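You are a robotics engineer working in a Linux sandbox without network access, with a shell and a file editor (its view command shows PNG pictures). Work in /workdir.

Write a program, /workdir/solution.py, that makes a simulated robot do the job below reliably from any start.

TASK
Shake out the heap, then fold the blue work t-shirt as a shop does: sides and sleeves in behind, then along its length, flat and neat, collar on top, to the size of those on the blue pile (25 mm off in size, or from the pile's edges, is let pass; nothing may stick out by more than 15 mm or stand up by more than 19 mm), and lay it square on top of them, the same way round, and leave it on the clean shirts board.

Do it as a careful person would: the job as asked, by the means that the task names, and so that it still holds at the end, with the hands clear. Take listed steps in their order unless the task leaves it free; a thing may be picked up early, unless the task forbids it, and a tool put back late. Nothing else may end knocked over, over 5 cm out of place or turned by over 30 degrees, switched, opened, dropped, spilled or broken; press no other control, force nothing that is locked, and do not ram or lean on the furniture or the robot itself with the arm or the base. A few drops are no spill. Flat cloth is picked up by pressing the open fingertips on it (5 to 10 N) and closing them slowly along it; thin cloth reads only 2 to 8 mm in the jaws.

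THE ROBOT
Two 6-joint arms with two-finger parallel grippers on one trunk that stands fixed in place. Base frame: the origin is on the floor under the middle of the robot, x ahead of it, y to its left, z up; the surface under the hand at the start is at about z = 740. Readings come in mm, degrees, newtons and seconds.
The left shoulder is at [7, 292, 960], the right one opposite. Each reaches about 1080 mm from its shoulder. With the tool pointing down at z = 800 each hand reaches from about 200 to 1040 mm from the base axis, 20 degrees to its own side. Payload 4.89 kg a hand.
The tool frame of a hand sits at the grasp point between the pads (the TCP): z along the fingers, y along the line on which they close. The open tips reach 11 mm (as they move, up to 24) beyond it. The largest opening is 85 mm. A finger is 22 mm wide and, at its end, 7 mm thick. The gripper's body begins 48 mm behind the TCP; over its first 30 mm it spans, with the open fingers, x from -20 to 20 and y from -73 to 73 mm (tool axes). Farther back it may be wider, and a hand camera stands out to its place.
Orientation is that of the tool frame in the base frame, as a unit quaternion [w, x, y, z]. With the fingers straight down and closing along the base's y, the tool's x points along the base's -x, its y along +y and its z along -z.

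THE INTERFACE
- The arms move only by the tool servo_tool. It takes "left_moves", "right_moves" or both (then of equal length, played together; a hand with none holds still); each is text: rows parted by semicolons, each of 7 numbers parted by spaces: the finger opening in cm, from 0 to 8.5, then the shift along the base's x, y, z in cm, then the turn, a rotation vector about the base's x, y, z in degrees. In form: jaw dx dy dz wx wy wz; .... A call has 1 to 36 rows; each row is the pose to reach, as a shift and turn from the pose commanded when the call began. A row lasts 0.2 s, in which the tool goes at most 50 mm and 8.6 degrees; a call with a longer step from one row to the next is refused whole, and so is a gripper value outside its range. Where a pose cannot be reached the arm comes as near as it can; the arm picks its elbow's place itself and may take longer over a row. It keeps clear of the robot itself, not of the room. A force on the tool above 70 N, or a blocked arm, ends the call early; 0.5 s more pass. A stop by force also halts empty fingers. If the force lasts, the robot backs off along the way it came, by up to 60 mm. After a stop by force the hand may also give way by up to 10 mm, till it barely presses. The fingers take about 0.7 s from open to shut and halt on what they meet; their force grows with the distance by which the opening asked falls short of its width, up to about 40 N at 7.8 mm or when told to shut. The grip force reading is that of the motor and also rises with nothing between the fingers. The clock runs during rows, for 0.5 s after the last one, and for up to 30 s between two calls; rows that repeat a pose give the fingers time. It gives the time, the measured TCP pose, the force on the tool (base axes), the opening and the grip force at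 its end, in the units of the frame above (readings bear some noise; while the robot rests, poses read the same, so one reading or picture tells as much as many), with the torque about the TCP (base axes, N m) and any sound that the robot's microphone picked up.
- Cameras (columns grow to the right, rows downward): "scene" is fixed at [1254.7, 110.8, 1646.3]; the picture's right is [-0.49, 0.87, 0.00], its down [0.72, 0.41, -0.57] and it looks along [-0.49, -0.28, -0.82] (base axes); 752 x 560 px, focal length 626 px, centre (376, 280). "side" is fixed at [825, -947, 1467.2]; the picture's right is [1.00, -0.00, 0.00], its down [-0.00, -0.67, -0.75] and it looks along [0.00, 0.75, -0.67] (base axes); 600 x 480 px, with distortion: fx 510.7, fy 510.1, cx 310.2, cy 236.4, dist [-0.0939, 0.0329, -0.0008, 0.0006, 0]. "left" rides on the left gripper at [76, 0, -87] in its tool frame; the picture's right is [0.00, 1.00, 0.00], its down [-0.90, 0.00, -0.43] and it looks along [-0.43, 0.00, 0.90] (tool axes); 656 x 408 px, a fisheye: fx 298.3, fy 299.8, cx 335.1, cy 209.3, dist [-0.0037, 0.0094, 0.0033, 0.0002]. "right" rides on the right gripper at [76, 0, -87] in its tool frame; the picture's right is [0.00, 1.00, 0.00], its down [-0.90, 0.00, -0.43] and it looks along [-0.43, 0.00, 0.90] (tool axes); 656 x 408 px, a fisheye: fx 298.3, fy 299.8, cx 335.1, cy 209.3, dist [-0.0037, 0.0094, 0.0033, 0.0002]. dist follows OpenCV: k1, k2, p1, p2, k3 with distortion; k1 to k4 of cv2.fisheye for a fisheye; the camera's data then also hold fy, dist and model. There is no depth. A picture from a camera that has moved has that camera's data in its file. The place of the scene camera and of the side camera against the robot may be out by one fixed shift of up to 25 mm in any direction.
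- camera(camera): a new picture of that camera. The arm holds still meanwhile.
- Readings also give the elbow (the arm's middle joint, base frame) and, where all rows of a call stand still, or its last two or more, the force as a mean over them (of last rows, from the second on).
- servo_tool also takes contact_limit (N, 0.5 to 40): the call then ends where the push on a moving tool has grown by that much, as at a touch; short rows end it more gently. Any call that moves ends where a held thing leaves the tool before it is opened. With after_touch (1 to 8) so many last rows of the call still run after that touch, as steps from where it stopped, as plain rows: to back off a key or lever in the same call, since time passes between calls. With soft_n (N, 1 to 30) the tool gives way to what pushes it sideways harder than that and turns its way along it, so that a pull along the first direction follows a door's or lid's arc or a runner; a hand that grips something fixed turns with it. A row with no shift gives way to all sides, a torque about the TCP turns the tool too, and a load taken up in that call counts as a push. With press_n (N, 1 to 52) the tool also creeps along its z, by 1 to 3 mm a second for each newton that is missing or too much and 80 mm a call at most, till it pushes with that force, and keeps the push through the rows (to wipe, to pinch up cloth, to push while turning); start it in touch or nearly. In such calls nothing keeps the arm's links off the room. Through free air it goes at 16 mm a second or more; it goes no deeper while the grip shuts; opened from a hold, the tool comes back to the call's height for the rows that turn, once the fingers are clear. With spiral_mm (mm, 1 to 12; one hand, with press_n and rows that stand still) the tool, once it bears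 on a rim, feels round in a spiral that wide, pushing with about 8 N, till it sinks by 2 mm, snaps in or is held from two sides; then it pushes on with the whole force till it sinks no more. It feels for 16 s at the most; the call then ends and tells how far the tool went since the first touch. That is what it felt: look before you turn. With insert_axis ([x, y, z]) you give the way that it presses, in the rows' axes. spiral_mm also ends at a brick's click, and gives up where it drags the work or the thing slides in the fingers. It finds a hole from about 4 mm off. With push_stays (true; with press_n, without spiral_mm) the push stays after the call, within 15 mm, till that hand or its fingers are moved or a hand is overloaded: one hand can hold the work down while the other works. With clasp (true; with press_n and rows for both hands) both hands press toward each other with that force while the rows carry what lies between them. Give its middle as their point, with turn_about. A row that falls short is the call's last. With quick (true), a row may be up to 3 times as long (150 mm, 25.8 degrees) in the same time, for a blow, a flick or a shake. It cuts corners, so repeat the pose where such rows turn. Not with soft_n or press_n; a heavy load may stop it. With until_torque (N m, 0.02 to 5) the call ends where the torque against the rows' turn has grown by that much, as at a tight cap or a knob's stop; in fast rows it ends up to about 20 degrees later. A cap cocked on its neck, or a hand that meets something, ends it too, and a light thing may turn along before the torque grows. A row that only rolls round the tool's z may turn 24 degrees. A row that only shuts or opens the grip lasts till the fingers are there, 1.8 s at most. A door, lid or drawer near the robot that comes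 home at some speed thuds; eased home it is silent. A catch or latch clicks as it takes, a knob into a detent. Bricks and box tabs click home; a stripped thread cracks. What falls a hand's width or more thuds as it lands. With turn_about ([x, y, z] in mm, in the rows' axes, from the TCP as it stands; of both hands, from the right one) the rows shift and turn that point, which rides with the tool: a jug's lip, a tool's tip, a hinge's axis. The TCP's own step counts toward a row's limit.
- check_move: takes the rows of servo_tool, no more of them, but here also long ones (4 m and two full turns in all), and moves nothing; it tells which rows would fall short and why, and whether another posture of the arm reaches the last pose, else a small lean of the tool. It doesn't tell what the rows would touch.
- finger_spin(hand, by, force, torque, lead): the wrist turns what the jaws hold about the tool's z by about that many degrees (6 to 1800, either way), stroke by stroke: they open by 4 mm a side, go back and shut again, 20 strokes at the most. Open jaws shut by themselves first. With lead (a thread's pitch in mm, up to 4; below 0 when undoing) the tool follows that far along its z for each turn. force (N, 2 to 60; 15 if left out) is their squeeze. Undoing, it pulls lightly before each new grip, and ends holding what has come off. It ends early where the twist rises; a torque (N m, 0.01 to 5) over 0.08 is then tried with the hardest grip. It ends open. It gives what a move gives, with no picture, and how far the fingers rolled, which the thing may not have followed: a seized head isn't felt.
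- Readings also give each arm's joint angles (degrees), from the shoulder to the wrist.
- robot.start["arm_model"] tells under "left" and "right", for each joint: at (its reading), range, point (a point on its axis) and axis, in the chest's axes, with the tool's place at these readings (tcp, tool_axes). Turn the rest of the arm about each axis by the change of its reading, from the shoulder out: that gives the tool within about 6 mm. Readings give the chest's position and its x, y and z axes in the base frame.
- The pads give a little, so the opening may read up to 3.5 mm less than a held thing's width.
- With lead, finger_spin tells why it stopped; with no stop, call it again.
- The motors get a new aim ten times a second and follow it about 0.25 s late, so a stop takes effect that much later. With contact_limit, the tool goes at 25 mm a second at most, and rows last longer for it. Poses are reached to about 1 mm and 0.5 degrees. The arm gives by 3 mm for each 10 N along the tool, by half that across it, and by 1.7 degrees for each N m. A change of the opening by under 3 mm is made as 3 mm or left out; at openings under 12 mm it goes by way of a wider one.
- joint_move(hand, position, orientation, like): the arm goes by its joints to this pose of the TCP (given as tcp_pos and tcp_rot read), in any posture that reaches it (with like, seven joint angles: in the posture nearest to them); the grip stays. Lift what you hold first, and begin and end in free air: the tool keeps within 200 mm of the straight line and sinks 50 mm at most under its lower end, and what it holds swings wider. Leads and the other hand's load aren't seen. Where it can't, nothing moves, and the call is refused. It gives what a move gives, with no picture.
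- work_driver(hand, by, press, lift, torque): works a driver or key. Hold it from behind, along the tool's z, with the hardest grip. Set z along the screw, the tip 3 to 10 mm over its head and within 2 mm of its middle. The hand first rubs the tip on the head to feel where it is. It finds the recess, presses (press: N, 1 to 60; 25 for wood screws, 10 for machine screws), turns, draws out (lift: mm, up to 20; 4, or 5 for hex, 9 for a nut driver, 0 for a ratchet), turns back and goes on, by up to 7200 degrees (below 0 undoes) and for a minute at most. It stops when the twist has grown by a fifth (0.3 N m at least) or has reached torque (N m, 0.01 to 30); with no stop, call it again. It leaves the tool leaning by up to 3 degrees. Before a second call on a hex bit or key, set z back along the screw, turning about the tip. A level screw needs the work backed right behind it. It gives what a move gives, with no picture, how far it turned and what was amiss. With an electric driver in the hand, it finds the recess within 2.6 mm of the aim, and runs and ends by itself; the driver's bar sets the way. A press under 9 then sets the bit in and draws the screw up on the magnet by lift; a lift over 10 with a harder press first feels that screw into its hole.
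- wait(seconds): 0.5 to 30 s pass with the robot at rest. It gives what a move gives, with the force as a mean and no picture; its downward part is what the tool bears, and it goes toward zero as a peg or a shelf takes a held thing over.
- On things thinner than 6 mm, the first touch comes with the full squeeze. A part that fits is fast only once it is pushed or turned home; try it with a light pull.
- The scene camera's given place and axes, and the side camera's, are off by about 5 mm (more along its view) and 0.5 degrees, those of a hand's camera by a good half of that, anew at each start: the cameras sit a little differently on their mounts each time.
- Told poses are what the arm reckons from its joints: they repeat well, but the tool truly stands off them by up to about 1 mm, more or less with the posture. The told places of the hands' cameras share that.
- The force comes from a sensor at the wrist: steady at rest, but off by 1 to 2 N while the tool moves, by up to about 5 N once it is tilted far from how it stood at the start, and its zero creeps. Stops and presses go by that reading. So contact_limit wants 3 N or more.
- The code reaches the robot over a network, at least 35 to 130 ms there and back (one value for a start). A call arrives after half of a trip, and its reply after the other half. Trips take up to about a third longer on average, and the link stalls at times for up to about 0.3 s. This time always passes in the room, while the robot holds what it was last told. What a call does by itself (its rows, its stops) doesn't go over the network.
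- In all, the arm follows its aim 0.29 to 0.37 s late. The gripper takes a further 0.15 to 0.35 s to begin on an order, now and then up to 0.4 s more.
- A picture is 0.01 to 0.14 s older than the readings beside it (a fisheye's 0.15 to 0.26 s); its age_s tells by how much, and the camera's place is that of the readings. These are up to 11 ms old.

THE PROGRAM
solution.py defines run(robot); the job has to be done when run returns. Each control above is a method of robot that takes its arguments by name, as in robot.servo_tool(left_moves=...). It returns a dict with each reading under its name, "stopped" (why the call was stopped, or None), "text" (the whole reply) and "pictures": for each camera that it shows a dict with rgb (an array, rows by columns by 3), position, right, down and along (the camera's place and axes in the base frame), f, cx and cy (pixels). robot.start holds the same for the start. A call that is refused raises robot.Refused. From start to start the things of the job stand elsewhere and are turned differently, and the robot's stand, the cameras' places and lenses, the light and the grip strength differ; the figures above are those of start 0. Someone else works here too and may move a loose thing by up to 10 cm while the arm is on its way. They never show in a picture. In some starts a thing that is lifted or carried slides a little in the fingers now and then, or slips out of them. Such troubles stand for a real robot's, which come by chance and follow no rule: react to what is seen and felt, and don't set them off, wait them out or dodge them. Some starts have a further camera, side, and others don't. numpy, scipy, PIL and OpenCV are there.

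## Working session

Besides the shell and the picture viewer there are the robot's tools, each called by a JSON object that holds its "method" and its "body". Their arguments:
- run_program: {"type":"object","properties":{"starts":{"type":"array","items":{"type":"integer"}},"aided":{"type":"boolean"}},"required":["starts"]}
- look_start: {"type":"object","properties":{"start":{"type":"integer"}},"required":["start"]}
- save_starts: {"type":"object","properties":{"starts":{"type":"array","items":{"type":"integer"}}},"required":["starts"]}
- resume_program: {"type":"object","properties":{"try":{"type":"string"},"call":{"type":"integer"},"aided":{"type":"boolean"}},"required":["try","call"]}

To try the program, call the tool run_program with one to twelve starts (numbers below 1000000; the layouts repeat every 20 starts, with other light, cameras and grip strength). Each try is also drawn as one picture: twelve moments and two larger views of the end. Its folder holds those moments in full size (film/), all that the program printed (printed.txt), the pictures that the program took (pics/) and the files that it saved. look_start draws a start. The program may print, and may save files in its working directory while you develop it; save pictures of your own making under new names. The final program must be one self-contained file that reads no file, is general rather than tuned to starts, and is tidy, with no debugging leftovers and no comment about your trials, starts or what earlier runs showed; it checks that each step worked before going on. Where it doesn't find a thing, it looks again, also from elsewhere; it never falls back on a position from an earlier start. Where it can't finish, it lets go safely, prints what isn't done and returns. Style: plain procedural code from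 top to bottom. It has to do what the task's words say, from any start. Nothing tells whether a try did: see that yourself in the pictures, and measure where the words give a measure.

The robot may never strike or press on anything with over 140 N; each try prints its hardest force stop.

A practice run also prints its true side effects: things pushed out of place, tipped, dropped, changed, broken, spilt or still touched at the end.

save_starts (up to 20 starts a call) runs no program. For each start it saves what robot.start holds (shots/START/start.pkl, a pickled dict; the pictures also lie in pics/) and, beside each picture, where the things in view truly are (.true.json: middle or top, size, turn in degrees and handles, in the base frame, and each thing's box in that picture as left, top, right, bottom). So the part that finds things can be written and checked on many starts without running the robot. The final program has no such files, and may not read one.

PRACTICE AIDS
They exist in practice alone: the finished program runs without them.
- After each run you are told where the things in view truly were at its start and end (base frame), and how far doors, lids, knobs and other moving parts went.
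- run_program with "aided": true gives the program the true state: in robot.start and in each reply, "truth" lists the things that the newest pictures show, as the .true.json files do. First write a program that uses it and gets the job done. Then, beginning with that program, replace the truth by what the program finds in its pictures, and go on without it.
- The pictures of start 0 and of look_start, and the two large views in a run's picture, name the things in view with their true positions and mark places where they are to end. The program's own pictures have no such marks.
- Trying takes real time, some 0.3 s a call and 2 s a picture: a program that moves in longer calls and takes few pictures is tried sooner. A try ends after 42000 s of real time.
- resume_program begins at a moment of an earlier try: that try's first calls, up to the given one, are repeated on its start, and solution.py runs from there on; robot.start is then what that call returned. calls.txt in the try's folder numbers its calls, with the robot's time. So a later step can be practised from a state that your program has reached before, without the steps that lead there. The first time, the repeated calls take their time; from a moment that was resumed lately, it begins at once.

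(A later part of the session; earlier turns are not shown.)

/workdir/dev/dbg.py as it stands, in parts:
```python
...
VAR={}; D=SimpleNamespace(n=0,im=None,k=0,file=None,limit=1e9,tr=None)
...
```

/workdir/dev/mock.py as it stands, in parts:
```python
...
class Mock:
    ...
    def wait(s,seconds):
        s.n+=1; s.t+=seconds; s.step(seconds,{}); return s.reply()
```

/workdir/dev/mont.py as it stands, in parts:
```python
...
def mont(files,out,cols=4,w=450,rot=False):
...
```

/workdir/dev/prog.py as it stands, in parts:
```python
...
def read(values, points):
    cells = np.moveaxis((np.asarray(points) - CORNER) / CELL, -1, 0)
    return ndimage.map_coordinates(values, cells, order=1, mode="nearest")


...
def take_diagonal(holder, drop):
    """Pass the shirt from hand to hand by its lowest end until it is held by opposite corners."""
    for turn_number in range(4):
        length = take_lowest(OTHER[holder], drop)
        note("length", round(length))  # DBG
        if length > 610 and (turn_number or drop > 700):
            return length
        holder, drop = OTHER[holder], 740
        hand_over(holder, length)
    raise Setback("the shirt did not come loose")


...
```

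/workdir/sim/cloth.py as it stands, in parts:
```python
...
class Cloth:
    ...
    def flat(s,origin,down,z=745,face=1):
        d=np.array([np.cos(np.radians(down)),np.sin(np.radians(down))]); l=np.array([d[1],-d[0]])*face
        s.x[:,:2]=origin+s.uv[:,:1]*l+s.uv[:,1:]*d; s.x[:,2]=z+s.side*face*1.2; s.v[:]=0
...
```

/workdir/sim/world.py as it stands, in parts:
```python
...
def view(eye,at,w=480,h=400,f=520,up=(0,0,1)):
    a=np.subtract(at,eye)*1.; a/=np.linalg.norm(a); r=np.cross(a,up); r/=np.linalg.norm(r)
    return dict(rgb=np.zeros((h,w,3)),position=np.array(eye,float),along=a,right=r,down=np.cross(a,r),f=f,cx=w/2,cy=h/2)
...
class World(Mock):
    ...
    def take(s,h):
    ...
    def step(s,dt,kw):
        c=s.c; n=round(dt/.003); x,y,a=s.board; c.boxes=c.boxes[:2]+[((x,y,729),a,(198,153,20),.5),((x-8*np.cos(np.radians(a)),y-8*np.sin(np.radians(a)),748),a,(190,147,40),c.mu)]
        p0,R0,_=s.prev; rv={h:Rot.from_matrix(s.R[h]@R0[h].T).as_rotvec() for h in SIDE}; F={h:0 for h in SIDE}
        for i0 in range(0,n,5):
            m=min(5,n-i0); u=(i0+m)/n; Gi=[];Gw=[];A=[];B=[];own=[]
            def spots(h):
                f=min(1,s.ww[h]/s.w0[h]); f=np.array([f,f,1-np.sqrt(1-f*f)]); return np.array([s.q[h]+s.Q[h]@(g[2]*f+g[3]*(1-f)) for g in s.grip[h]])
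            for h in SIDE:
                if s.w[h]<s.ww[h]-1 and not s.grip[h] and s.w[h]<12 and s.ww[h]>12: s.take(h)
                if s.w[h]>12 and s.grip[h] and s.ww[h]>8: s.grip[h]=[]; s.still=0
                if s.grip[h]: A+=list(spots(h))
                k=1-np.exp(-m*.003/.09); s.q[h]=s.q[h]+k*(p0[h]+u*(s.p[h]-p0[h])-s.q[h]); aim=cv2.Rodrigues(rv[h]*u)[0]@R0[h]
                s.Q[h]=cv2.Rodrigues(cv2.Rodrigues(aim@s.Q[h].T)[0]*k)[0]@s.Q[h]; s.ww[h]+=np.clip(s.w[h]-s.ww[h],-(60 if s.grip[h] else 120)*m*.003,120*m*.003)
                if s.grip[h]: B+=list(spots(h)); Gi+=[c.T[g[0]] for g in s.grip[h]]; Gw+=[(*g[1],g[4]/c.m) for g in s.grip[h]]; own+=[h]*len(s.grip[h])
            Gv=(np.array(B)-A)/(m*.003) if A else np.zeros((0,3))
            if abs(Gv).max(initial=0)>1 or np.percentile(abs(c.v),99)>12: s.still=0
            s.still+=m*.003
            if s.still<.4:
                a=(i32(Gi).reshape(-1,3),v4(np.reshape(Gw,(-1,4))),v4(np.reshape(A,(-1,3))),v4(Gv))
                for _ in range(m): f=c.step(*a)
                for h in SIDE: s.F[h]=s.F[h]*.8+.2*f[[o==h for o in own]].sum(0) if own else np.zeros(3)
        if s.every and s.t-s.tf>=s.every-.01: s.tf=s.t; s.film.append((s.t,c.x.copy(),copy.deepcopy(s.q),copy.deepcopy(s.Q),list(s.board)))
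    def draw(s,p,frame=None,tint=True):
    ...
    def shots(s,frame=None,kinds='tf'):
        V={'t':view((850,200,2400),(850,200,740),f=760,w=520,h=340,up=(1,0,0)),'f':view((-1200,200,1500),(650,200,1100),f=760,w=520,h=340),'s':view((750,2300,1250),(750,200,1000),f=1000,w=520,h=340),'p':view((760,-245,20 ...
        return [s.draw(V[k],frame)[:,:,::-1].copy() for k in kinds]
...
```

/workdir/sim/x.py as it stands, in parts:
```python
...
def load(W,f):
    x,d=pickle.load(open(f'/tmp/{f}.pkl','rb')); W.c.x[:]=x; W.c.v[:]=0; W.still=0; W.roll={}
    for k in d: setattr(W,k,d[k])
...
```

```bash
cd /workdir; cat dev/mont.py; for k in 0 1 2 3 4 5 6 7 8 9 10 11; do ls runs/006_start$k/pics/*_right.png | sed -n 2,3p; done > /tmp/l.txt; python3 dev/mont.py v/a.png 6 330 0 $(cat /tmp/l.txt); cut -c1-200 runs/006_start3/log.txt | head -70
```

```text
import sys,cv2,numpy as np,glob
def mont(files,out,cols=4,w=450,rot=False):
    ims=[]
    for f in files:
        im=cv2.imread(f) if isinstance(f,str) else f
        if rot: im=np.ascontiguousarray(np.rot90(im,rot))
        im=cv2.resize(im,(w,int(im.shape[0]*w/im.shape[1])),interpolation=cv2.INTER_AREA)
        if isinstance(f,str): cv2.putText(im,f.replace('runs/','').replace('pics/','').replace('film/','').replace('.png','').replace('_start','s'),(3,12),0,.42,(0,0,255),1)
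        ims.append(im)
    H=max(i.shape[0] for i in ims); ims=[np.pad(i,((0,H-i.shape[0]),(0,0),(0,0))) for i in ims]
    while len(ims)%cols: ims.append(ims[0]*0)
    cv2.imwrite(out,np.vstack([np.hstack(ims[k:k+cols]) for k in range(0,len(ims),cols)]))
if __name__=='__main__':
    mont(sys.argv[5:],sys.argv[1],int(sys.argv[2]),int(sys.argv[3]),int(sys.argv[4]))
start 3 06:49:21
  1 [   90s t=3.6] down l:[826,52,843] F[0,-1,0] w35.7 g0.2 r:[564,-110,930] F[-2,0,1] w85.2 g0.0
       T [[917,45,743],[813,19,742],[904,162,752],[892,-22,741],[714,69,744]] 0.12 864.0
  2 [  521s t=9.3] jaws l:[826,52,844] F[0,-1,0] w6.0 g11.7 r:[565,-110,930] F[-2,0,1] w85.2 g0.0
       T [[917,45,743],[813,19,742],[904,162,752],[892,-22,741],[714,69,744]] 0.12 863.0
  3 [  681s t=12.4] lift l:[580,150,1550] F[-1,-2,-3] w5.1 g21.4 r:[565,-110,930] F[-2,0,2] w85.2 g0.1
       T [[692,186,1313],[603,248,1259],[527,163,1099],[639,111,1178],[530,105,1189]] 0.09 1570.0
  4 [  782s t=14.7] shake l:[580,150,1550] F[-1,-3,-3] w5.1 g21.1 r:[565,-110,930] F[-3,0,1] w85.2 g0.1
       T [[686,202,1308],[597,235,1254],[581,147,1089],[670,106,1173],[550,103,1181]] 0.08 1570.0
  5 [  793s t=14.7] snap right l:[580,150,1550] F[-1,-3,-3] w5.1 g21.1 r:[565,-110,930] F[-3,0,1] w85.2 g0.1
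       T [[686,202,1308],[597,235,1254],[581,147,1089],[670,106,1173],[550,103,1181]] 0.08 1570.0
  6 [  878s t=16.7] near l:[580,150,1550] F[-1,-3,-3] w5.1 g20.8 r:[489,55,1114] F[-2,0,1] w85.2 g0.1
       T [[689,198,1309],[600,234,1253],[578,147,1089],[666,105,1171],[543,106,1182]] 0.08 1570.0
  7 [  886s t=16.7] snap right l:[580,150,1550] F[-1,-3,-3] w5.1 g20.8 r:[489,55,1114] F[-2,0,1] w85.2 g0.1
       T [[689,198,1309],[600,234,1253],[578,147,1089],[666,105,1171],[543,106,1182]] 0.08 1570.0
tip 2 [ 578.  147. 1089.]
  8 [  946s t=18.4] reach l:[580,150,1550] F[-1,-3,-3] w5.1 g21.1 r:[582,150,1114] F[-2,0,2] w85.2 g0.0
       T [[688,198,1308],[599,234,1253],[577,148,1089],[666,106,1172],[544,105,1182]] 0.08 1570.0
  9 [  951s t=18.4] snap right l:[580,150,1550] F[-1,-3,-3] w5.1 g21.1 r:[582,150,1114] F[-2,0,2] w85.2 g0.0
       T [[688,198,1308],[599,234,1253],[577,148,1089],[666,106,1172],[544,105,1182]] 0.08 1570.0
 10 [ 1213s t=24.2] jaws l:[580,150,1550] F[-1,-3,-3] w5.1 g20.8 r:[582,150,1114] F[-3,1,2] w2.7 g6.3
       T [[688,199,1308],[596,234,1253],[573,140,1088],[666,106,1172],[546,97,1183]] 0.08 1570.0
 11 [ 1221s t=24.2] snap right l:[580,150,1550] F[-1,-3,-3] w5.1 g20.8 r:[582,150,1114] F[-3,1,2] w2.7 g6.3
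       T [[688,199,1308],[596,234,1253],[573,140,1088],[666,106,1172],[546,97,1183]] 0.08 1570.0
 12 [ 1426s t=28.0] swap l:[560,306,1250] F[0,-3,-1] w85.2 g0.0 r:[579,-150,1800] F[-2,0,0] w2.7 g6.1
       T [[572,38,1080],[612,49,1323],[572,-154,1773],[720,-2,1190],[616,-195,1498]] 0.11 1826.0
 13 [ 1508s t=30.1] shake l:[560,307,1250] F[-1,-3,-1] w85.2 g0.1 r:[580,-150,1800] F[-2,-1,1] w2.7 g6.5
       T [[543,-127,1061],[523,-159,1293],[573,-154,1773],[676,-138,1166],[554,-195,1506]] 0.07 1826.0
 14 [ 1592s t=32.4] look l:[564,110,930] F[-2,-2,0] w85.2 g0.1 r:[580,-150,1800] F[-1,0,0] w2.7 g6.3
       T [[567,-79,1061],[522,-114,1292],[574,-154,1773],[697,-103,1171],[562,-187,1503]] 0.08 1827.0
 15 [ 1596s t=32.4] snap left l:[564,110,930] F[-2,-2,0] w85.2 g0.1 r:[580,-150,1800] F[-1,0,0] w2.7 g6.3
       T [[567,-79,1061],[522,-114,1292],[574,-154,1773],[697,-103,1171],[562,-187,1503]] 0.08 1827.0
 16 [ 1658s t=34.2] near l:[475,13,1086] F[-2,-1,-1] w85.2 g0.1 r:[580,-150,1800] F[-1,0,1] w2.7 g6.9
       T [[561,-93,1061],[520,-122,1292],[573,-154,1773],[691,-111,1170],[559,-189,1504]] 0.07 1827.0
 17 [ 1663s t=34.2] snap left l:[475,13,1086] F[-2,-1,-1] w85.2 g0.1 r:[580,-150,1800] F[-1,0,1] w2.7 g6.9
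       T [[561,-93,1061],[520,-122,1292],[573,-154,1773],[691,-111,1170],[559,-189,1504]] 0.07 1827.0
tip 0 [ 561.  -93. 1061.]
 18 [ 1713s t=35.9] reach l:[565,-97,1086] F[-2,-2,-1] w85.2 g0.1 r:[580,-150,1800] F[-1,0,1] w2.7 g6.4
       T [[563,-93,1061],[521,-118,1292],[573,-154,1773],[692,-111,1170],[561,-190,1503]] 0.07 1827.0
 19 [ 1718s t=35.9] snap left l:[565,-97,1086] F[-2,-2,-1] w85.2 g0.1 r:[580,-150,1800] F[-1,0,1] w2.7 g6.4
       T [[563,-93,1061],[521,-118,1292],[573,-154,1773],[692,-111,1170],[561,-190,1503]] 0.07 1827.0
 20 [ 1794s t=38.3] jaws l:[565,-97,1086] F[-2,-2,-1] w2.7 g20.8 r:[580,-150,1800] F[-2,0,0] w2.7 g6.8
       T [[571,-103,1059],[520,-116,1292],[573,-154,1773],[693,-113,1170],[559,-189,1504]] 0.07 1827.0
 21 [ 1799s t=38.3] snap left l:[565,-97,1086] F[-2,-2,-1] w2.7 g20.8 r:[580,-150,1800] F[-2,0,0] w2.7 g6.8
       T [[571,-103,1059],[520,-116,1292],[573,-154,1773],[693,-113,1170],[559,-189,1504]] 0.07 1827.0
 22 [ 1942s t=42.0] spread l:[560,592,1450] F[-1,-3,-2] w2.7 g20.3 r:[559,-100,1450] F[-2,0,1] w2.7 g6.1
       T [[559,592,1421],[560,325,1133],[539,-109,1432],[606,370,987],[591,24,1144]] 0.16 1479.0
 23 [ 2014s t=44.1] shake l:[560,592,1450] F[-1,-3,-2] w2.7 g20.2 r:[560,-100,1450] F[0,0,0] w2.7 g6.4
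       T [[559,592,1421],[560,326,1132],[540,-109,1432],[608,368,985],[589,23,1143]] 0.16 1478.0
 27 [ 2043s t=44.1] snap left right scene side l:[560,592,1450] F[-1,-3,-2] w2.7 g20.2 r:[560,-100,1450] F[0,0,0] w2.7 g6.4
       T [[559,592,1421],[560,326,1132],[540,-109,1432],[608,368,985],[589,23,1143]] 0.16 1478.0
drop 465.0 D 691.6581960739722
 28 [ 2275s t=49.5] lay l:[990,561,850] F[1,-2,-2] w2.7 g20.4 r:[990,-70,850] F[0,-1,0] w2.7 g6.1
       T [[976,558,824],[762,332,746],[965,-81,843],[636,368,741],[785,21,742]] 0.53 882.0
 29 [ 2519s t=54.3] let go l:[990,562,850] F[0,-2,-1] w2.7 g20.6 r:[601,200,1200] F[0,1,0] w85.2 g0.1
       T [[977,559,824],[762,332,746],[1023,-78,757],[636,368,741],[785,21,742]] 0.55 875.0
 33 [ 2549s t=54.3] snap right left scene side l:[990,562,850] F[0,-2,-1] w2.7 g20.6 r:[601,200,1200] F[0,1,0] w85.2 g0.1
       T [[977,559,824],[762,332,746],[1023,-78,757],[636,368,741],[785,21,742]] 0.55 875.0
 34 [ 2668s t=57.9] over l:[990,562,850] F[0,-2,-2] w2.7 g20.8 r:[708,214,832] F[0,0,0] w39.9 g0.1
       T [[977,559,824],[762,332,746],[1023,-78,757],[636,368,741],[785,21,742]] 0.55 875.0
 35 [ 2719s t=59.0] down l:[990,562,850] F[0,-2,-1] w2.7 g21.4 r:[707,213,765] F[1,1,0] w39.9 g0.1
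       T [[977,559,824],[762,332,746],[1023,-78,757],[636,368,741],[785,21,742]] 0.55 875.0
 36 [ 2726s t=59.0] snap right l:[990,562,850] F[0,-2,-1] w2.7 g21.4 r:[707,213,765] F[1,1,0] w39.9 g0.1
       T [[977,559,824],[762,332,746],[1023,-78,757],[636,368,741],[785,21,742]] 0.55 875.0
 37 [ 3050s t=67.4] jaws l:[990,562,850] F[0,-2,-2] w2.7 g20.9 r:[708,214,766] F[0,-1,7] w2.7 g10.1
       T [[977,559,824],[763,330,746],[1013,-79,756],[629,347,745],[776,35,742]] 0.54 875.0
 38 [ 3091s t=68.5] raise l:[990,562,850] F[0,-3,-2] w2.7 g20.8 r:[707,213,823] F[1,0,-1] w2.7 g9.6
       T [[977,559,824],[764,324,770],[1009,-79,756],[629,330,744],[773,39,746]] 0.53 875.0
 39 [ 3097s t=68.5] snap right l:[990,562,850] F[0,-3,-2] w2.7 g20.8 r:[707,213,823] F[1,0,-1] w2.7 g9.6
       T [[977,559,824],[764,324,770],[1009,-79,756],[629,330,744],[773,39,746]] 0.53 875.0
```

View /workdir/v/a.png

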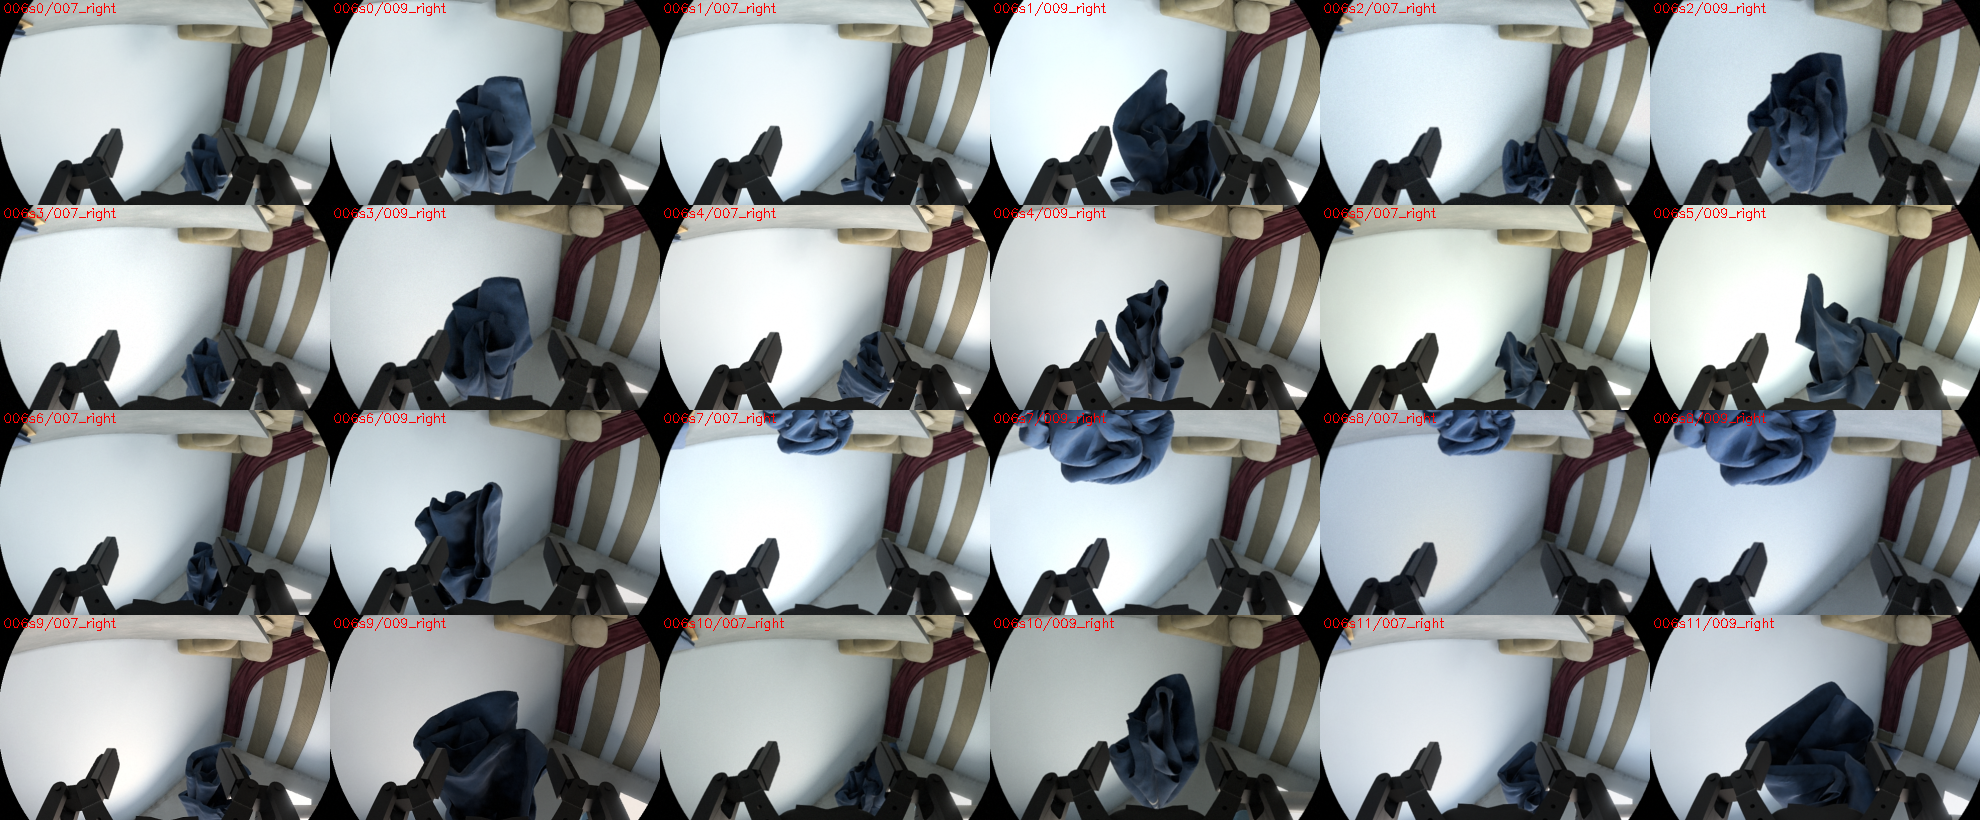

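```bash
cd /workdir; sed -i 's/if length > 610 and/if length > VAR.get("diag", 670) and/' dev/prog.py; grep -n "def flat" -A14 sim/cloth.py; grep -n "def __init__" -A30 sim/cloth.py | cut -c1-260 | head -60; cat sim/x.py
```

```text
154:    def flat(s,origin,down,z=745,face=1):
155-        d=np.array([np.cos(np.radians(down)),np.sin(np.radians(down))]); l=np.array([d[1],-d[0]])*face
156-        s.x[:,:2]=origin+s.uv[:,:1]*l+s.uv[:,1:]*d; s.x[:,2]=z+s.side*face*1.2; s.v[:]=0
157-    def step(s,Gi,Gw,Gp,Gv):
158-        prep(s.x,s.E,len(s.E),s.T,len(s.T),s.em,s.tm,s.nrm,s.n,s.Cw[-1:]); ax=np.argmax(np.ptp(s.x[::9],axis=0)); far=s.h+2+min(5,.003*abs(s.v).max())
159-        o=np.argsort(s.em[:,ax]); s.es[:]=s.em[o]
160-        nc=edges(s.x,s.E[o],s.es,s.es[:,ax].copy(),len(o),far,s.em[:,3].max(),s.Ci,s.Cw,s.Cn,0,s.cap)
161-        o=i32(np.argsort(s.x[:,ax])); s.xs[:]=s.x[o]; k=s.xs[:,ax].copy(); r=s.tm[:,3]+far
162-        nc=faces(s.x,s.T,s.tm,i32(np.searchsorted(k,s.tm[:,ax]-r)),i32(np.searchsorted(k,s.tm[:,ax]+r)),o,s.xs,len(s.T),far,s.Ci,s.Cw,s.Cn,nc,s.cap)
163-        if getattr(s,'_b',None)!=s.boxes:
164-            s._b=list(s.boxes); rows=[]
165-            for c,yaw,sz,mu in s.boxes[::-1]:
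166-                a=np.radians(yaw); rows+=[(*c,0),(np.cos(a),np.sin(a),0,0),(-np.sin(a),np.cos(a),0,0),(*sz,14),(mu,)*4]
167-            s.box=v4(rows)
168-        Gf=aligned((len(Gi)+1,4)); s.nc=nc
120:    def __init__(s,layers=1,cell=22,ks=170.,bend=2.5,mu=.6,mut=.6,mass=.17,air=.0012):
121-        pts=[];seam=[]
122-        for i,((a,sa),(b,_)) in enumerate(zip(HALF,HALF[1:])):
123-            n=max(1,round(np.hypot(*np.subtract(a,b))/cell))
124-            for k in range(n): pts.append(np.add(a,np.subtract(b,a)*k/n)); seam.append(sa or (k==0 and i>0 and HALF[i-1][1]))
125-        pts=np.array(pts); rim=np.vstack([pts,[[0,650]],pts[:0:-1]*[-1,1]]); seam=seam+[0]+seam[:0:-1]; poly=rim.astype(np.float32)
126-        g=[(u+(j%2)*cell/2,v) for j,v in enumerate(np.arange(650,0,-cell*.866)) for u in np.arange(-20,20)*cell]
127-        uv=np.vstack([rim]+[p for p in g if cv2.pointPolygonTest(poly,p,True)>cell*.55]); T=Delaunay(uv).simplices
128-        for _ in range(8):
129-            acc=np.zeros_like(uv); c=np.zeros(len(uv))
130-            for k in range(3): np.add.at(acc,T[:,k],uv[T].mean(1)); np.add.at(c,T[:,k],1)
131-            uv[len(rim):]=(acc/c[:,None])[len(rim):]; T=Delaunay(uv).simplices
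132-            T=T[[cv2.pointPolygonTest(poly,tuple(p),True)>1 for p in uv[T].mean(1)]]
133-        s.layer=np.zeros(len(T),int); s.side=np.zeros(len(uv)); sets=[T]
134-        if layers==2:
135-            sm=np.zeros(len(uv),bool); sm[:len(rim)]=seam; mp=np.arange(len(uv)); mp[~sm]=len(uv)+np.arange((~sm).sum())
136-            s.side=np.r_[np.where(sm,0,1),-np.ones((~sm).sum())]; uv=np.vstack([uv,uv[~sm]]); sets.append(mp[T]); s.layer=np.repeat([0,1],len(T)); T=np.vstack(sets)
137-        s.layers=layers; s.uv=uv; s.T=i32(T); s.n=len(uv); s.m=mass/s.n; E=set(); Bi=[];Bk=[]
138-        def cot(a,b): return (a@b)/abs(a[0]*b[1]-a[1]*b[0])
139-        for tr in sets:
140-            d={}
141-            for t in tr:
142-                for k in range(3): d.setdefault(tuple(sorted((t[k],t[k-1]))),[]).append(t[k-2])
143-            E|=set(d)
144-            for (a,b),o in d.items():
145-                if len(o)==2:
146-                    c,e=o; e0,e1,e2,e3,e4=uv[b]-uv[a],uv[c]-uv[a],uv[e]-uv[a],uv[c]-uv[b],uv[e]-uv[b]
147-                    c1,c2,c3,c4=cot(e0,e1),cot(e0,e2),cot(-e0,e3),cot(-e0,e4); A=(abs(e0[0]*e1[1]-e0[1]*e1[0])+abs(e0[0]*e2[1]-e0[1]*e2[0]))/2
148-                    Bi.append((a,b,c,e)); Bk.append(np.array([c3+c4,c1+c2,-c1-c3,-c2-c4])*np.sqrt(bend*2/layers/A/s.m))
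149-        s.E=i32(sorted(E)); s.L=v4(np.repeat(np.linalg.norm(uv[s.E[:,0]]-uv[s.E[:,1]],axis=1)[:,None],4,1)); s.Bi=i32(Bi); s.Bk=v4(Bk)
150-        s.k=ks*2/layers; s.dt=min(4e-4,.6*np.sqrt(s.m/s.k)); s.ns=int(np.ceil(.003/s.dt)); s.dt=.003/s.ns; s.h=3.6/layers; s.mu=mu; s.air=air
import sys,time,os; sys.path[:0]=['/workdir/sim','/workdir/dev']; os.chdir('/tmp')
from world import *; from mont import mont
def put(W,h,p,R,w):
    W.p[h]=np.array(p,float); W.q[h]=W.p[h].copy(); W.R[h]=R; W.Q[h]=R.copy(); W.w[h]=W.ww[h]=w; W.roll.pop(h,0)
KEYS='p q R Q w ww grip w0 board t'.split()
def save(W,f): pickle.dump((W.c.x.copy(),{k:getattr(W,k,{}) for k in KEYS}),open(f'/tmp/{f}.pkl','wb'))
def load(W,f):
    x,d=pickle.load(open(f'/tmp/{f}.pkl','rb')); W.c.x[:]=x; W.c.v[:]=0; W.still=0; W.roll={}
    for k in d: setattr(W,k,d[k])
def label(ims,t):
    cv2.putText(ims[0],str(t),(5,40),0,.6,(0,0,255),1); return ims
def corners(): return np.array(truth()['own_corners'],float)
def sync(): S.last=W.reply(); S.jaw={h:W.w[h]/10 for h in HANDS}
def measure(W):
    P=W.c.x[:,:3].astype(float); (c,(a,b),ang)=cv2.minAreaRect(P[:,:2].astype(np.float32)); z=P[:,2]
    return f'rect {a:.0f}x{b:.0f} @{c[0]:.0f},{c[1]:.0f} ang {ang:.0f} x {P[:,0].min():.0f}..{P[:,0].max():.0f} y {P[:,1].min():.0f}..{P[:,1].max():.0f} z {z.min():.0f}..{z.max():.0f}'
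def under(W):
    x=W.c.x.copy(); z0=x[:,2].min(); c=(x[:,:2].max(0)+x[:,:2].min(0))/2; x[:,2]=1400-(x[:,2]-z0); x[:,0]=2*c[0]-x[:,0]
    return W.draw(view((*c,2700),(*c,1400),f=900,w=520,h=340,up=(1,0,0)),(0,x,{h:np.zeros(3) for h in SIDE},W.Q,W.board))[:,:,::-1].copy()
def over(W):
    x=W.c.x; c=(x[:,:2].max(0)+x[:,:2].min(0))/2
    return W.draw(view((*c,2040),(*c,740),f=900,w=520,h=340,up=(1,0,0)))[:,:,::-1].copy()
```

```bash
cd /workdir; cat > sim/part.py <<'E'
"""part.py layout face layers VAR: start from a flat shirt (face 1 up, -1 down)"""
import sys,os,time; sys.path[:0]=['/workdir/sim','/workdir/dev']
from world import World, view; from mont import mont; import numpy as np, glob, cv2
k,face,NL=map(int,sys.argv[1:4]); d=f'/tmp/w/p_start{k}'; os.system(f'rm -rf {d}'); os.makedirs(d); os.chdir(d)
W=World(k,layers=NL); W.c.x[:]=np.load(f'/workdir/sim/heap1_0.npy') if NL==1 else W.c.x
G={}; exec(open('/workdir/dev/prog.py').read()+open('/workdir/dev/dbg.py').read(),G)
var=eval(sys.argv[4]) if len(sys.argv)>4 else {}; G['variant']=lambda k:{'limit':300,**var}
def peek(*c):
    G['D'].k+=1; cv2.imwrite(f"map{G['D'].k:02d}_{G['D'].n:03d}.png",np.hstack([i[:308,108:412] for i in W.shots(kinds='fs')]))
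G['peek']=peek; lay=G['lay_from_side']
def skip(*a): G['lay_from_side']=lay
def cheat(): W.c.flat((800,G['S'].collar_y),90,face=face); W.still=0; W.wait(.5)
G['lay_from_side']=skip; G['shake_out']=cheat
G['run'](W)
P=W.c.x[:,:3].astype(float); a=np.radians(W.board[2]); l=(P[:,:2]-W.board[:2])@np.array([[np.cos(a),-np.sin(a)],[np.sin(a),np.cos(a)]])+(8,0)
print('t',round(W.t),'board',np.round(W.board),'along',l[:,0].min().round(),l[:,0].max().round(),'across',l[:,1].min().round(),l[:,1].max().round(),'top',P[:,2].max().round())
cv2.imwrite('map99.png',W.draw(view((*W.board[:2],1700),(*W.board[:2],788),f=700,w=608,h=340,up=(0,1,0)))[:,:,::-1])
mont(sorted(glob.glob('map*.png'))[6:],f'/workdir/v/p{k}.png',4,500)
E
(timeout 570 python3 sim/part.py 0 -1 1 > /tmp/o0.txt 2>&1 &  timeout 570 python3 sim/part.py 9 1 1 > /tmp/o1.txt 2>&1; wait); cat /tmp/o0.txt /tmp/o1.txt; cut -c1-330 /tmp/w/p_start9/log.txt | grep -v '^ *T \|photo' | tail -n +10
```

```text
Traceback (most recent call last):
  File "<string>", line 908, in run
  File "<string>", line 860, in run
  File "<string>", line 717, in spread_face_up
  File "<string>", line 247, in pinch
Setback: the fingers did not catch the cloth

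t 20 board [ 945. -379.   14.] along -249.0 348.0 across 323.0 1026.0 top 743.0
Traceback (most recent call last):
  File "<string>", line 908, in run
  File "<string>", line 860, in run
  File "<string>", line 727, in fold_sides
  File "<string>", line 247, in pinch
Setback: the fingers did not catch the cloth

t 20 board [ 919. -438.  -12.] along -533.0 140.0 across 326.0 1030.0 top 743.0
      edge 585.0 top 49.44133549221941 clear -235.5084156540261
  7 [   10s t=8.1] spread_face_up>see_shirt>move {'quick': True} l:[605,500,440,0,20,0] F[0.0,0.0,0.0] w85.0 g0 r:[605,30,440,0,20,0] F[0.0,0.0,0.0] w85.0 g0
      collar [800. -60.  90.] error 0.58
      hem corner [605. 588.] [603. 588.] hem 0 side -90 from collar 677 flaw 7
      g span 581
 10 [   11s t=10.4] fold_sides>pinch>move {'quick': True} l:[697,570,3,-90,0,0] F[0.0,0.0,0.0] w36.0 g0 r:[657,-8,3,90,0,0] F[0.0,0.0,0.0] w36.0 g0
 11 [   11s t=13.5] fold_sides>pinch>work_jaws {'press_n': 7} l:[697,569,3,-90,0,0] F[0.0,0.0,0.0] w0.0 g38 r:[657,-7,3,90,0,0] F[0.0,0.0,0.0] w0.0 g38
 12 [   11s t=15.0] fold_sides>pinch>move  l:[697,569,3,-90,0,0] F[0.0,0.0,0.0] w36.0 g0 r:[657,-8,3,90,0,0] F[0.0,0.0,0.0] w36.0 g0
 13 [   11s t=18.1] fold_sides>pinch>work_jaws {'press_n': 7} l:[697,569,3,-90,0,0] F[0.0,0.0,0.0] w0.0 g38 r:[657,-7,3,90,0,0] F[0.0,0.0,0.0] w0.0 g38
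 14 [   11s t=19.6] fold_sides>pinch>move  l:[697,569,3,-90,0,0] F[0.0,0.0,0.0] w36.0 g0 r:[657,-8,3,90,0,0] F[0.0,0.0,0.0] w36.0 g0
      Traceback (most recent call last):
  File "<string>", line 908, in run
  File "<string>", line 860, in run
  File "<string>", line 727, in fold_sides
  File "<string>", line 247, in pinch
Setback: the fingers did not catch the cloth

      end 09:11:26 cpu 10.7
```

```bash
cd /workdir; python3 - <<'E'
s=open('sim/world.py').read()
s=s.replace("if s.w[h]<s.ww[h]-1 and not s.grip[h] and s.w[h]<12 and s.ww[h]>12: s.take(h)","if s.w[h]<s.ww[h]-1 and not s.grip[h] and (s.w[h]<12 or kw.get('press_n')) and s.ww[h]>12: s.take(h)")
s=s.replace("if s.w[h]>12 and s.grip[h] and s.ww[h]>8: s.grip[h]=[]; s.still=0","if s.w[h]>12 and s.w[h]>s.ww[h] and s.grip[h] and s.ww[h]>8: s.grip[h]=[]; s.still=0")
open('sim/world.py','w').write(s)
s=open('sim/part.py').read().replace("flat((800,","flat((840,"); open('sim/part.py','w').write(s)
E
(timeout 570 python3 sim/part.py 0 -1 1 > /tmp/o0.txt 2>&1 &  timeout 570 python3 sim/part.py 9 1 1 > /tmp/o1.txt 2>&1; wait); cat /tmp/o0.txt /tmp/o1.txt; cut -c1-330 /tmp/w/p_start9/log.txt | grep -v '^ *T \|photo' | tail -n +10
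```

```text
WARN call 28 of 3 rows {('right', 'arms6-6'): (26, 2)} {'left': [597.0, 300.0, 1203.0]}
clasp gaps [16.9, 16.6]
WARN call 38 of 13 rows {('right', 'arms3-4'): (19, 8), ('right', 'arms1-4'): (28, 10)} {'left': [887.0, 321.0, 767.0], 'right': [631.0, 321.0, 768.0]}
WARN call 40 of 14 rows {('right', 'arms3-4'): (12, 13)} {'left': [880.0, 193.0, 1204.0], 'right': [631.0, 187.0, 1205.0]}
WARN call 41 of 24 rows {('right', 'arms3-4'): (16, 0)} {'left': [931.0, -91.0, 1187.0], 'right': [954.0, -353.0, 1193.0]}
WARN call 43 of 4 rows {('right', 'close'): (195, 3)} {'left': [521.0, -129.0, 850.0], 'right': [538.0, -381.0, 850.0]}
WARN call 44 of 8 rows {('right', 'close'): (195, 0)} {'left': [597.0, 300.0, 1203.0]}
clasp gaps [19.4, 14.0]
t 103 board [ 950. -378.   15.] along -188.0 189.0 across -187.0 183.0 top 845.0
WARN call 19 of 3 rows {('right', 'arms6-6'): (26, 2)} {'left': [597.0, 300.0, 1203.0]}
clasp gaps [15.9, 15.9]
WARN call 29 of 13 rows {('right', 'arms3-4'): (19, 7), ('right', 'arms1-4'): (26, 10)} {'left': [887.0, 320.0, 767.0], 'right': [628.0, 323.0, 768.0]}
WARN call 30 of 13 rows {('right', 'arms1-4'): (28, 0)} {'left': [887.0, 320.0, 767.0], 'right': [628.0, 323.0, 768.0]}
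WARN call 31 of 14 rows {('right', 'arms3-4'): (11, 13)} {'left': [880.0, 192.0, 1205.0], 'right': [628.0, 188.0, 1205.0]}
WARN call 32 of 24 rows {('right', 'arms3-4'): (15, 0)} {'left': [929.0, -87.0, 1187.0], 'right': [952.0, -352.0, 1194.0]}
WARN call 34 of 4 rows {('right', 'close'): (195, 3)} {'left': [520.0, -126.0, 852.0], 'right': [538.0, -381.0, 852.0]}
WARN call 35 of 8 rows {('right', 'close'): (195, 0)} {'left': [597.0, 300.0, 1203.0]}
clasp gaps [20.5, 11.3]
t 85 board [ 925. -443.  -12.] along -199.0 185.0 across -208.0 188.0 top 842.0
      edge 585.0 top 49.44133549221941 clear -235.5084156540261
  7 [    8s t=8.1] spread_face_up>see_shirt>move {'quick': True} l:[605,500,440,0,20,0] F[0.0,0.0,0.0] w85.0 g0 r:[605,30,440,0,20,0] F[0.0,0.0,0.0] w85.0 g0
      collar [840. -60.  90.] error 0.65
      hem corner [608. 590.] [605. 587.] hem 1 side -90 from collar 689 flaw 2
      g span 584
 10 [    9s t=10.4] fold_sides>pinch>move {'quick': True} l:[699,570,3,-89,0,0] F[0.0,0.0,0.0] w36.0 g0 r:[698,-11,3,90,0,0] F[0.0,0.0,0.0] w36.0 g0
 11 [   12s t=13.5] fold_sides>pinch>work_jaws {'press_n': 7} l:[699,570,3,-89,0,0] F[0.2,-0.2,-0.1] w3.0 g38 r:[698,-10,3,90,0,0] F[0.1,0.3,-0.1] w3.0 g38
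 12 [   18s t=17.2] fold_sides>move {'quick': True} l:[685,576,530,-90,0,0] F[0.0,-0.9,-0.8] w3.0 g38 r:[685,-8,530,90,9,6] F[0.0,0.9,-0.9] w3.0 g38
 13 [   28s t=22.7] fold_sides>move  l:[627,576,16,-90,45,0] F[0.2,-0.5,0.0] w3.0 g38 r:[627,-8,16,90,45,0] F[0.1,0.5,-0.1] w3.0 g38
 14 [   31s t=24.0] fold_sides>let_go  l:[595,576,48,-90,45,0] F[0.0,0.0,0.0] w24.0 g0 r:[595,-8,48,90,45,0] F[0.0,0.0,0.0] w24.0 g0
 15 [   31s t=26.1] measure_strip>see_shirt>move {'quick': True} l:[605,460,440,0,20,0] F[0.0,0.0,0.0] w85.0 g0 r:[605,140,440,0,20,0] F[0.0,0.0,0.0] w85.0 g0
      collar [751. -49.  89.] error 0.82
      strip near [135, 138, 135, 135, 138, 136, 136, 136, 136, 136, 134, 137, 137, 135, 137, 135, 138, 138, 135, 138, 136, 138, 136, 136, 136, 134, 139, 137, 137, 137, 137, 140, 138, 138, 140, 138, 138] far [-150, -147, -152, -150, -147, -152, -149, -149, -151, -149, -151, -148, -148, -151, -148, -150, -150, -147, -150, -147, -1
 18 [   31s t=27.2] look_at_pile>move {'quick': True} l:[605,300,440,0,20,0] F[0.0,0.0,0.0] w85.0 g0 r:[605,140,440,0,20,0] F[0.0,0.0,0.0] w85.0 g0
 19 [   31s t=29.9] look_at_pile>over_pile>move {'quick': True} l:[605,300,440,0,20,0] F[0.0,0.0,0.0] w85.0 g0 r:[890,-426,400,90,8,0] F[0.0,0.0,0.0] w85.0 g0
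      pile 49.44133549221941 [ 910.4 -436.2] -12.0 371 286
 21 [   31s t=32.8] bring_board>shift_board>move {'quick': True} l:[793,-230,63,-102,13,-11] F[0.0,0.0,0.0] w0.0 g38 r:[720,-577,61,78,2,8] F[0.0,0.0,0.0] w0.0 g38
 22 [   31s t=33.7] bring_board>shift_board {'contact_limit': 8} l:[793,-230,6,-102,13,-11] F[0.0,0.0,0.0] w0.0 g38 r:[720,-577,5,78,2,8] F[0.0,0.0,0.0] w0.0 g38
 23 [   32s t=39.0] bring_board>shift_board {'press_n': 12, 'clasp': True, 'turn_about': [191.3012963867186, 143.59488159179682, 0.0]} l:[582,-88,6,-86,16,-7] F[0.0,0.0,0.0] w0.0 g38 r:[605,-409,5,94,-1,8] F[0.0,0.0,0.0] w0.0 g38
 24 [   32s t=40.5] bring_board>shift_board>move  l:[581,-76,156,-86,16,-7] F[0.0,0.0,0.0] w0.0 g38 r:[605,-421,155,94,-1,8] F[0.0,0.0,0.0] w0.0 g38
 25 [   32s t=42.4] bring_board>look_at_pile>move {'quick': True} l:[605,300,440,0,20,0] F[0.0,0.0,0.0] w85.0 g0 r:[605,-421,155,94,-1,8] F[0.0,0.0,0.0] w0.0 g38
 26 [   32s t=44.3] look_at_pile>over_pile>move {'quick': True} l:[605,300,440,0,20,0] F[0.0,0.0,0.0] w85.0 g0 r:[730,-228,400,90,0,0] F[0.0,0.0,0.0] w85.0 g0
      pile 49.44133549221941 [ 748.8 -238.2] 4.0 371 288
 28 [   32s t=47.4] fold_onto_pile>pinch>move {'quick': True} l:[887,320,3,-1,0,0] F[0.0,0.0,0.0] w36.0 g0 r:[632,323,4,-1,9,0] F[0.0,0.0,0.0] w36.0 g0
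 29 [   37s t=50.5] fold_onto_pile>pinch>work_jaws {'press_n': 7} l:[887,320,3,-1,0,0] F[-0.1,-0.1,-0.1] w3.0 g38 r:[632,323,4,-1,9,0] F[0.1,-0.0,-0.1] w3.0 g38
 30 [   45s t=53.8] fold_onto_pile>move  l:[887,190,442,-1,17,-5] F[-0.1,0.0,-0.8] w3.0 g38 r:[632,193,442,-1,10,10] F[0.1,0.0,-0.9] w3.0 g38
 31 [   59s t=59.1] fold_onto_pile>move  l:[945,-97,432,94,43,-25] F[0.0,-0.2,-0.8] w3.0 g38 r:[962,-352,432,94,25,2] F[-0.0,0.2,-0.9] w3.0 g38
 32 [   74s t=65.2] fold_onto_pile>move  l:[573,-122,67,94,50,3] F[0.4,-0.0,-0.0] w3.0 g38 r:[591,-377,67,94,50,3] F[0.3,-0.1,0.0] w3.0 g38
 33 [   78s t=66.5] fold_onto_pile>let_go  l:[539,-125,96,94,50,3] F[0.0,0.0,0.0] w24.0 g0 r:[556,-380,96,94,50,3] F[0.0,0.0,0.0] w24.0 g0
 34 [   78s t=68.6] look_at_pile>move {'quick': True} l:[605,300,440,0,20,0] F[0.0,0.0,0.0] w85.0 g0 r:[556,-380,96,94,50,3] F[0.0,0.0,0.0] w24.0 g0
 35 [   78s t=70.7] look_at_pile>over_pile>move {'quick': True} l:[605,300,440,0,20,0] F[0.0,0.0,0.0] w85.0 g0 r:[729,-228,400,90,0,0] F[0.0,0.0,0.0] w85.0 g0
      pile 49.44133549221941 [ 743.4 -234. ] 3.8 385 381
 37 [   79s t=73.2] bring_board>shift_board>move {'quick': True} l:[575,-68,63,-86,16,-7] F[0.0,0.0,0.0] w0.0 g38 r:[598,-421,61,94,-1,8] F[0.0,0.0,0.0] w0.0 g38
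 38 [   79s t=74.1] bring_board>shift_board {'contact_limit': 8} l:[575,-68,6,-86,16,-7] F[0.0,0.0,0.0] w0.0 g38 r:[598,-421,5,94,-1,8] F[0.0,0.0,0.0] w0.0 g38
 39 [   79s t=79.4] bring_board>shift_board {'press_n': 12, 'clasp': True, 'turn_about': [144.91946430699613, 190.305170134462, 0.0]} l:[789,-251,6,-102,13,-11] F[0.0,0.0,0.0] w0.0 g38 r:[722,-565,5,78,2,8] F[0.0,0.0,0.0] w0.0 g38
 40 [   79s t=80.9] bring_board>shift_board>move  l:[792,-239,156,-102,15,-13] F[0.0,0.0,0.0] w0.0 g38 r:[720,-577,155,78,2,8] F[0.0,0.0,0.0] w0.0 g38
 41 [   79s t=83.2] bring_board>look_at_pile>move {'quick': True} l:[605,300,440,0,20,0] F[0.0,0.0,0.0] w85.0 g0 r:[720,-577,155,78,2,8] F[0.0,0.0,0.0] w0.0 g38
 42 [   79s t=85.1] look_at_pile>over_pile>move {'quick': True} l:[605,300,440,0,20,0] F[0.0,0.0,0.0] w85.0 g0 r:[890,-426,400,90,8,0] F[0.0,0.0,0.0] w85.0 g0
      pile 49.44133549221941 [ 910.4 -436.9] -12.2 384 384
      end 09:12:59 cpu 77.6
```

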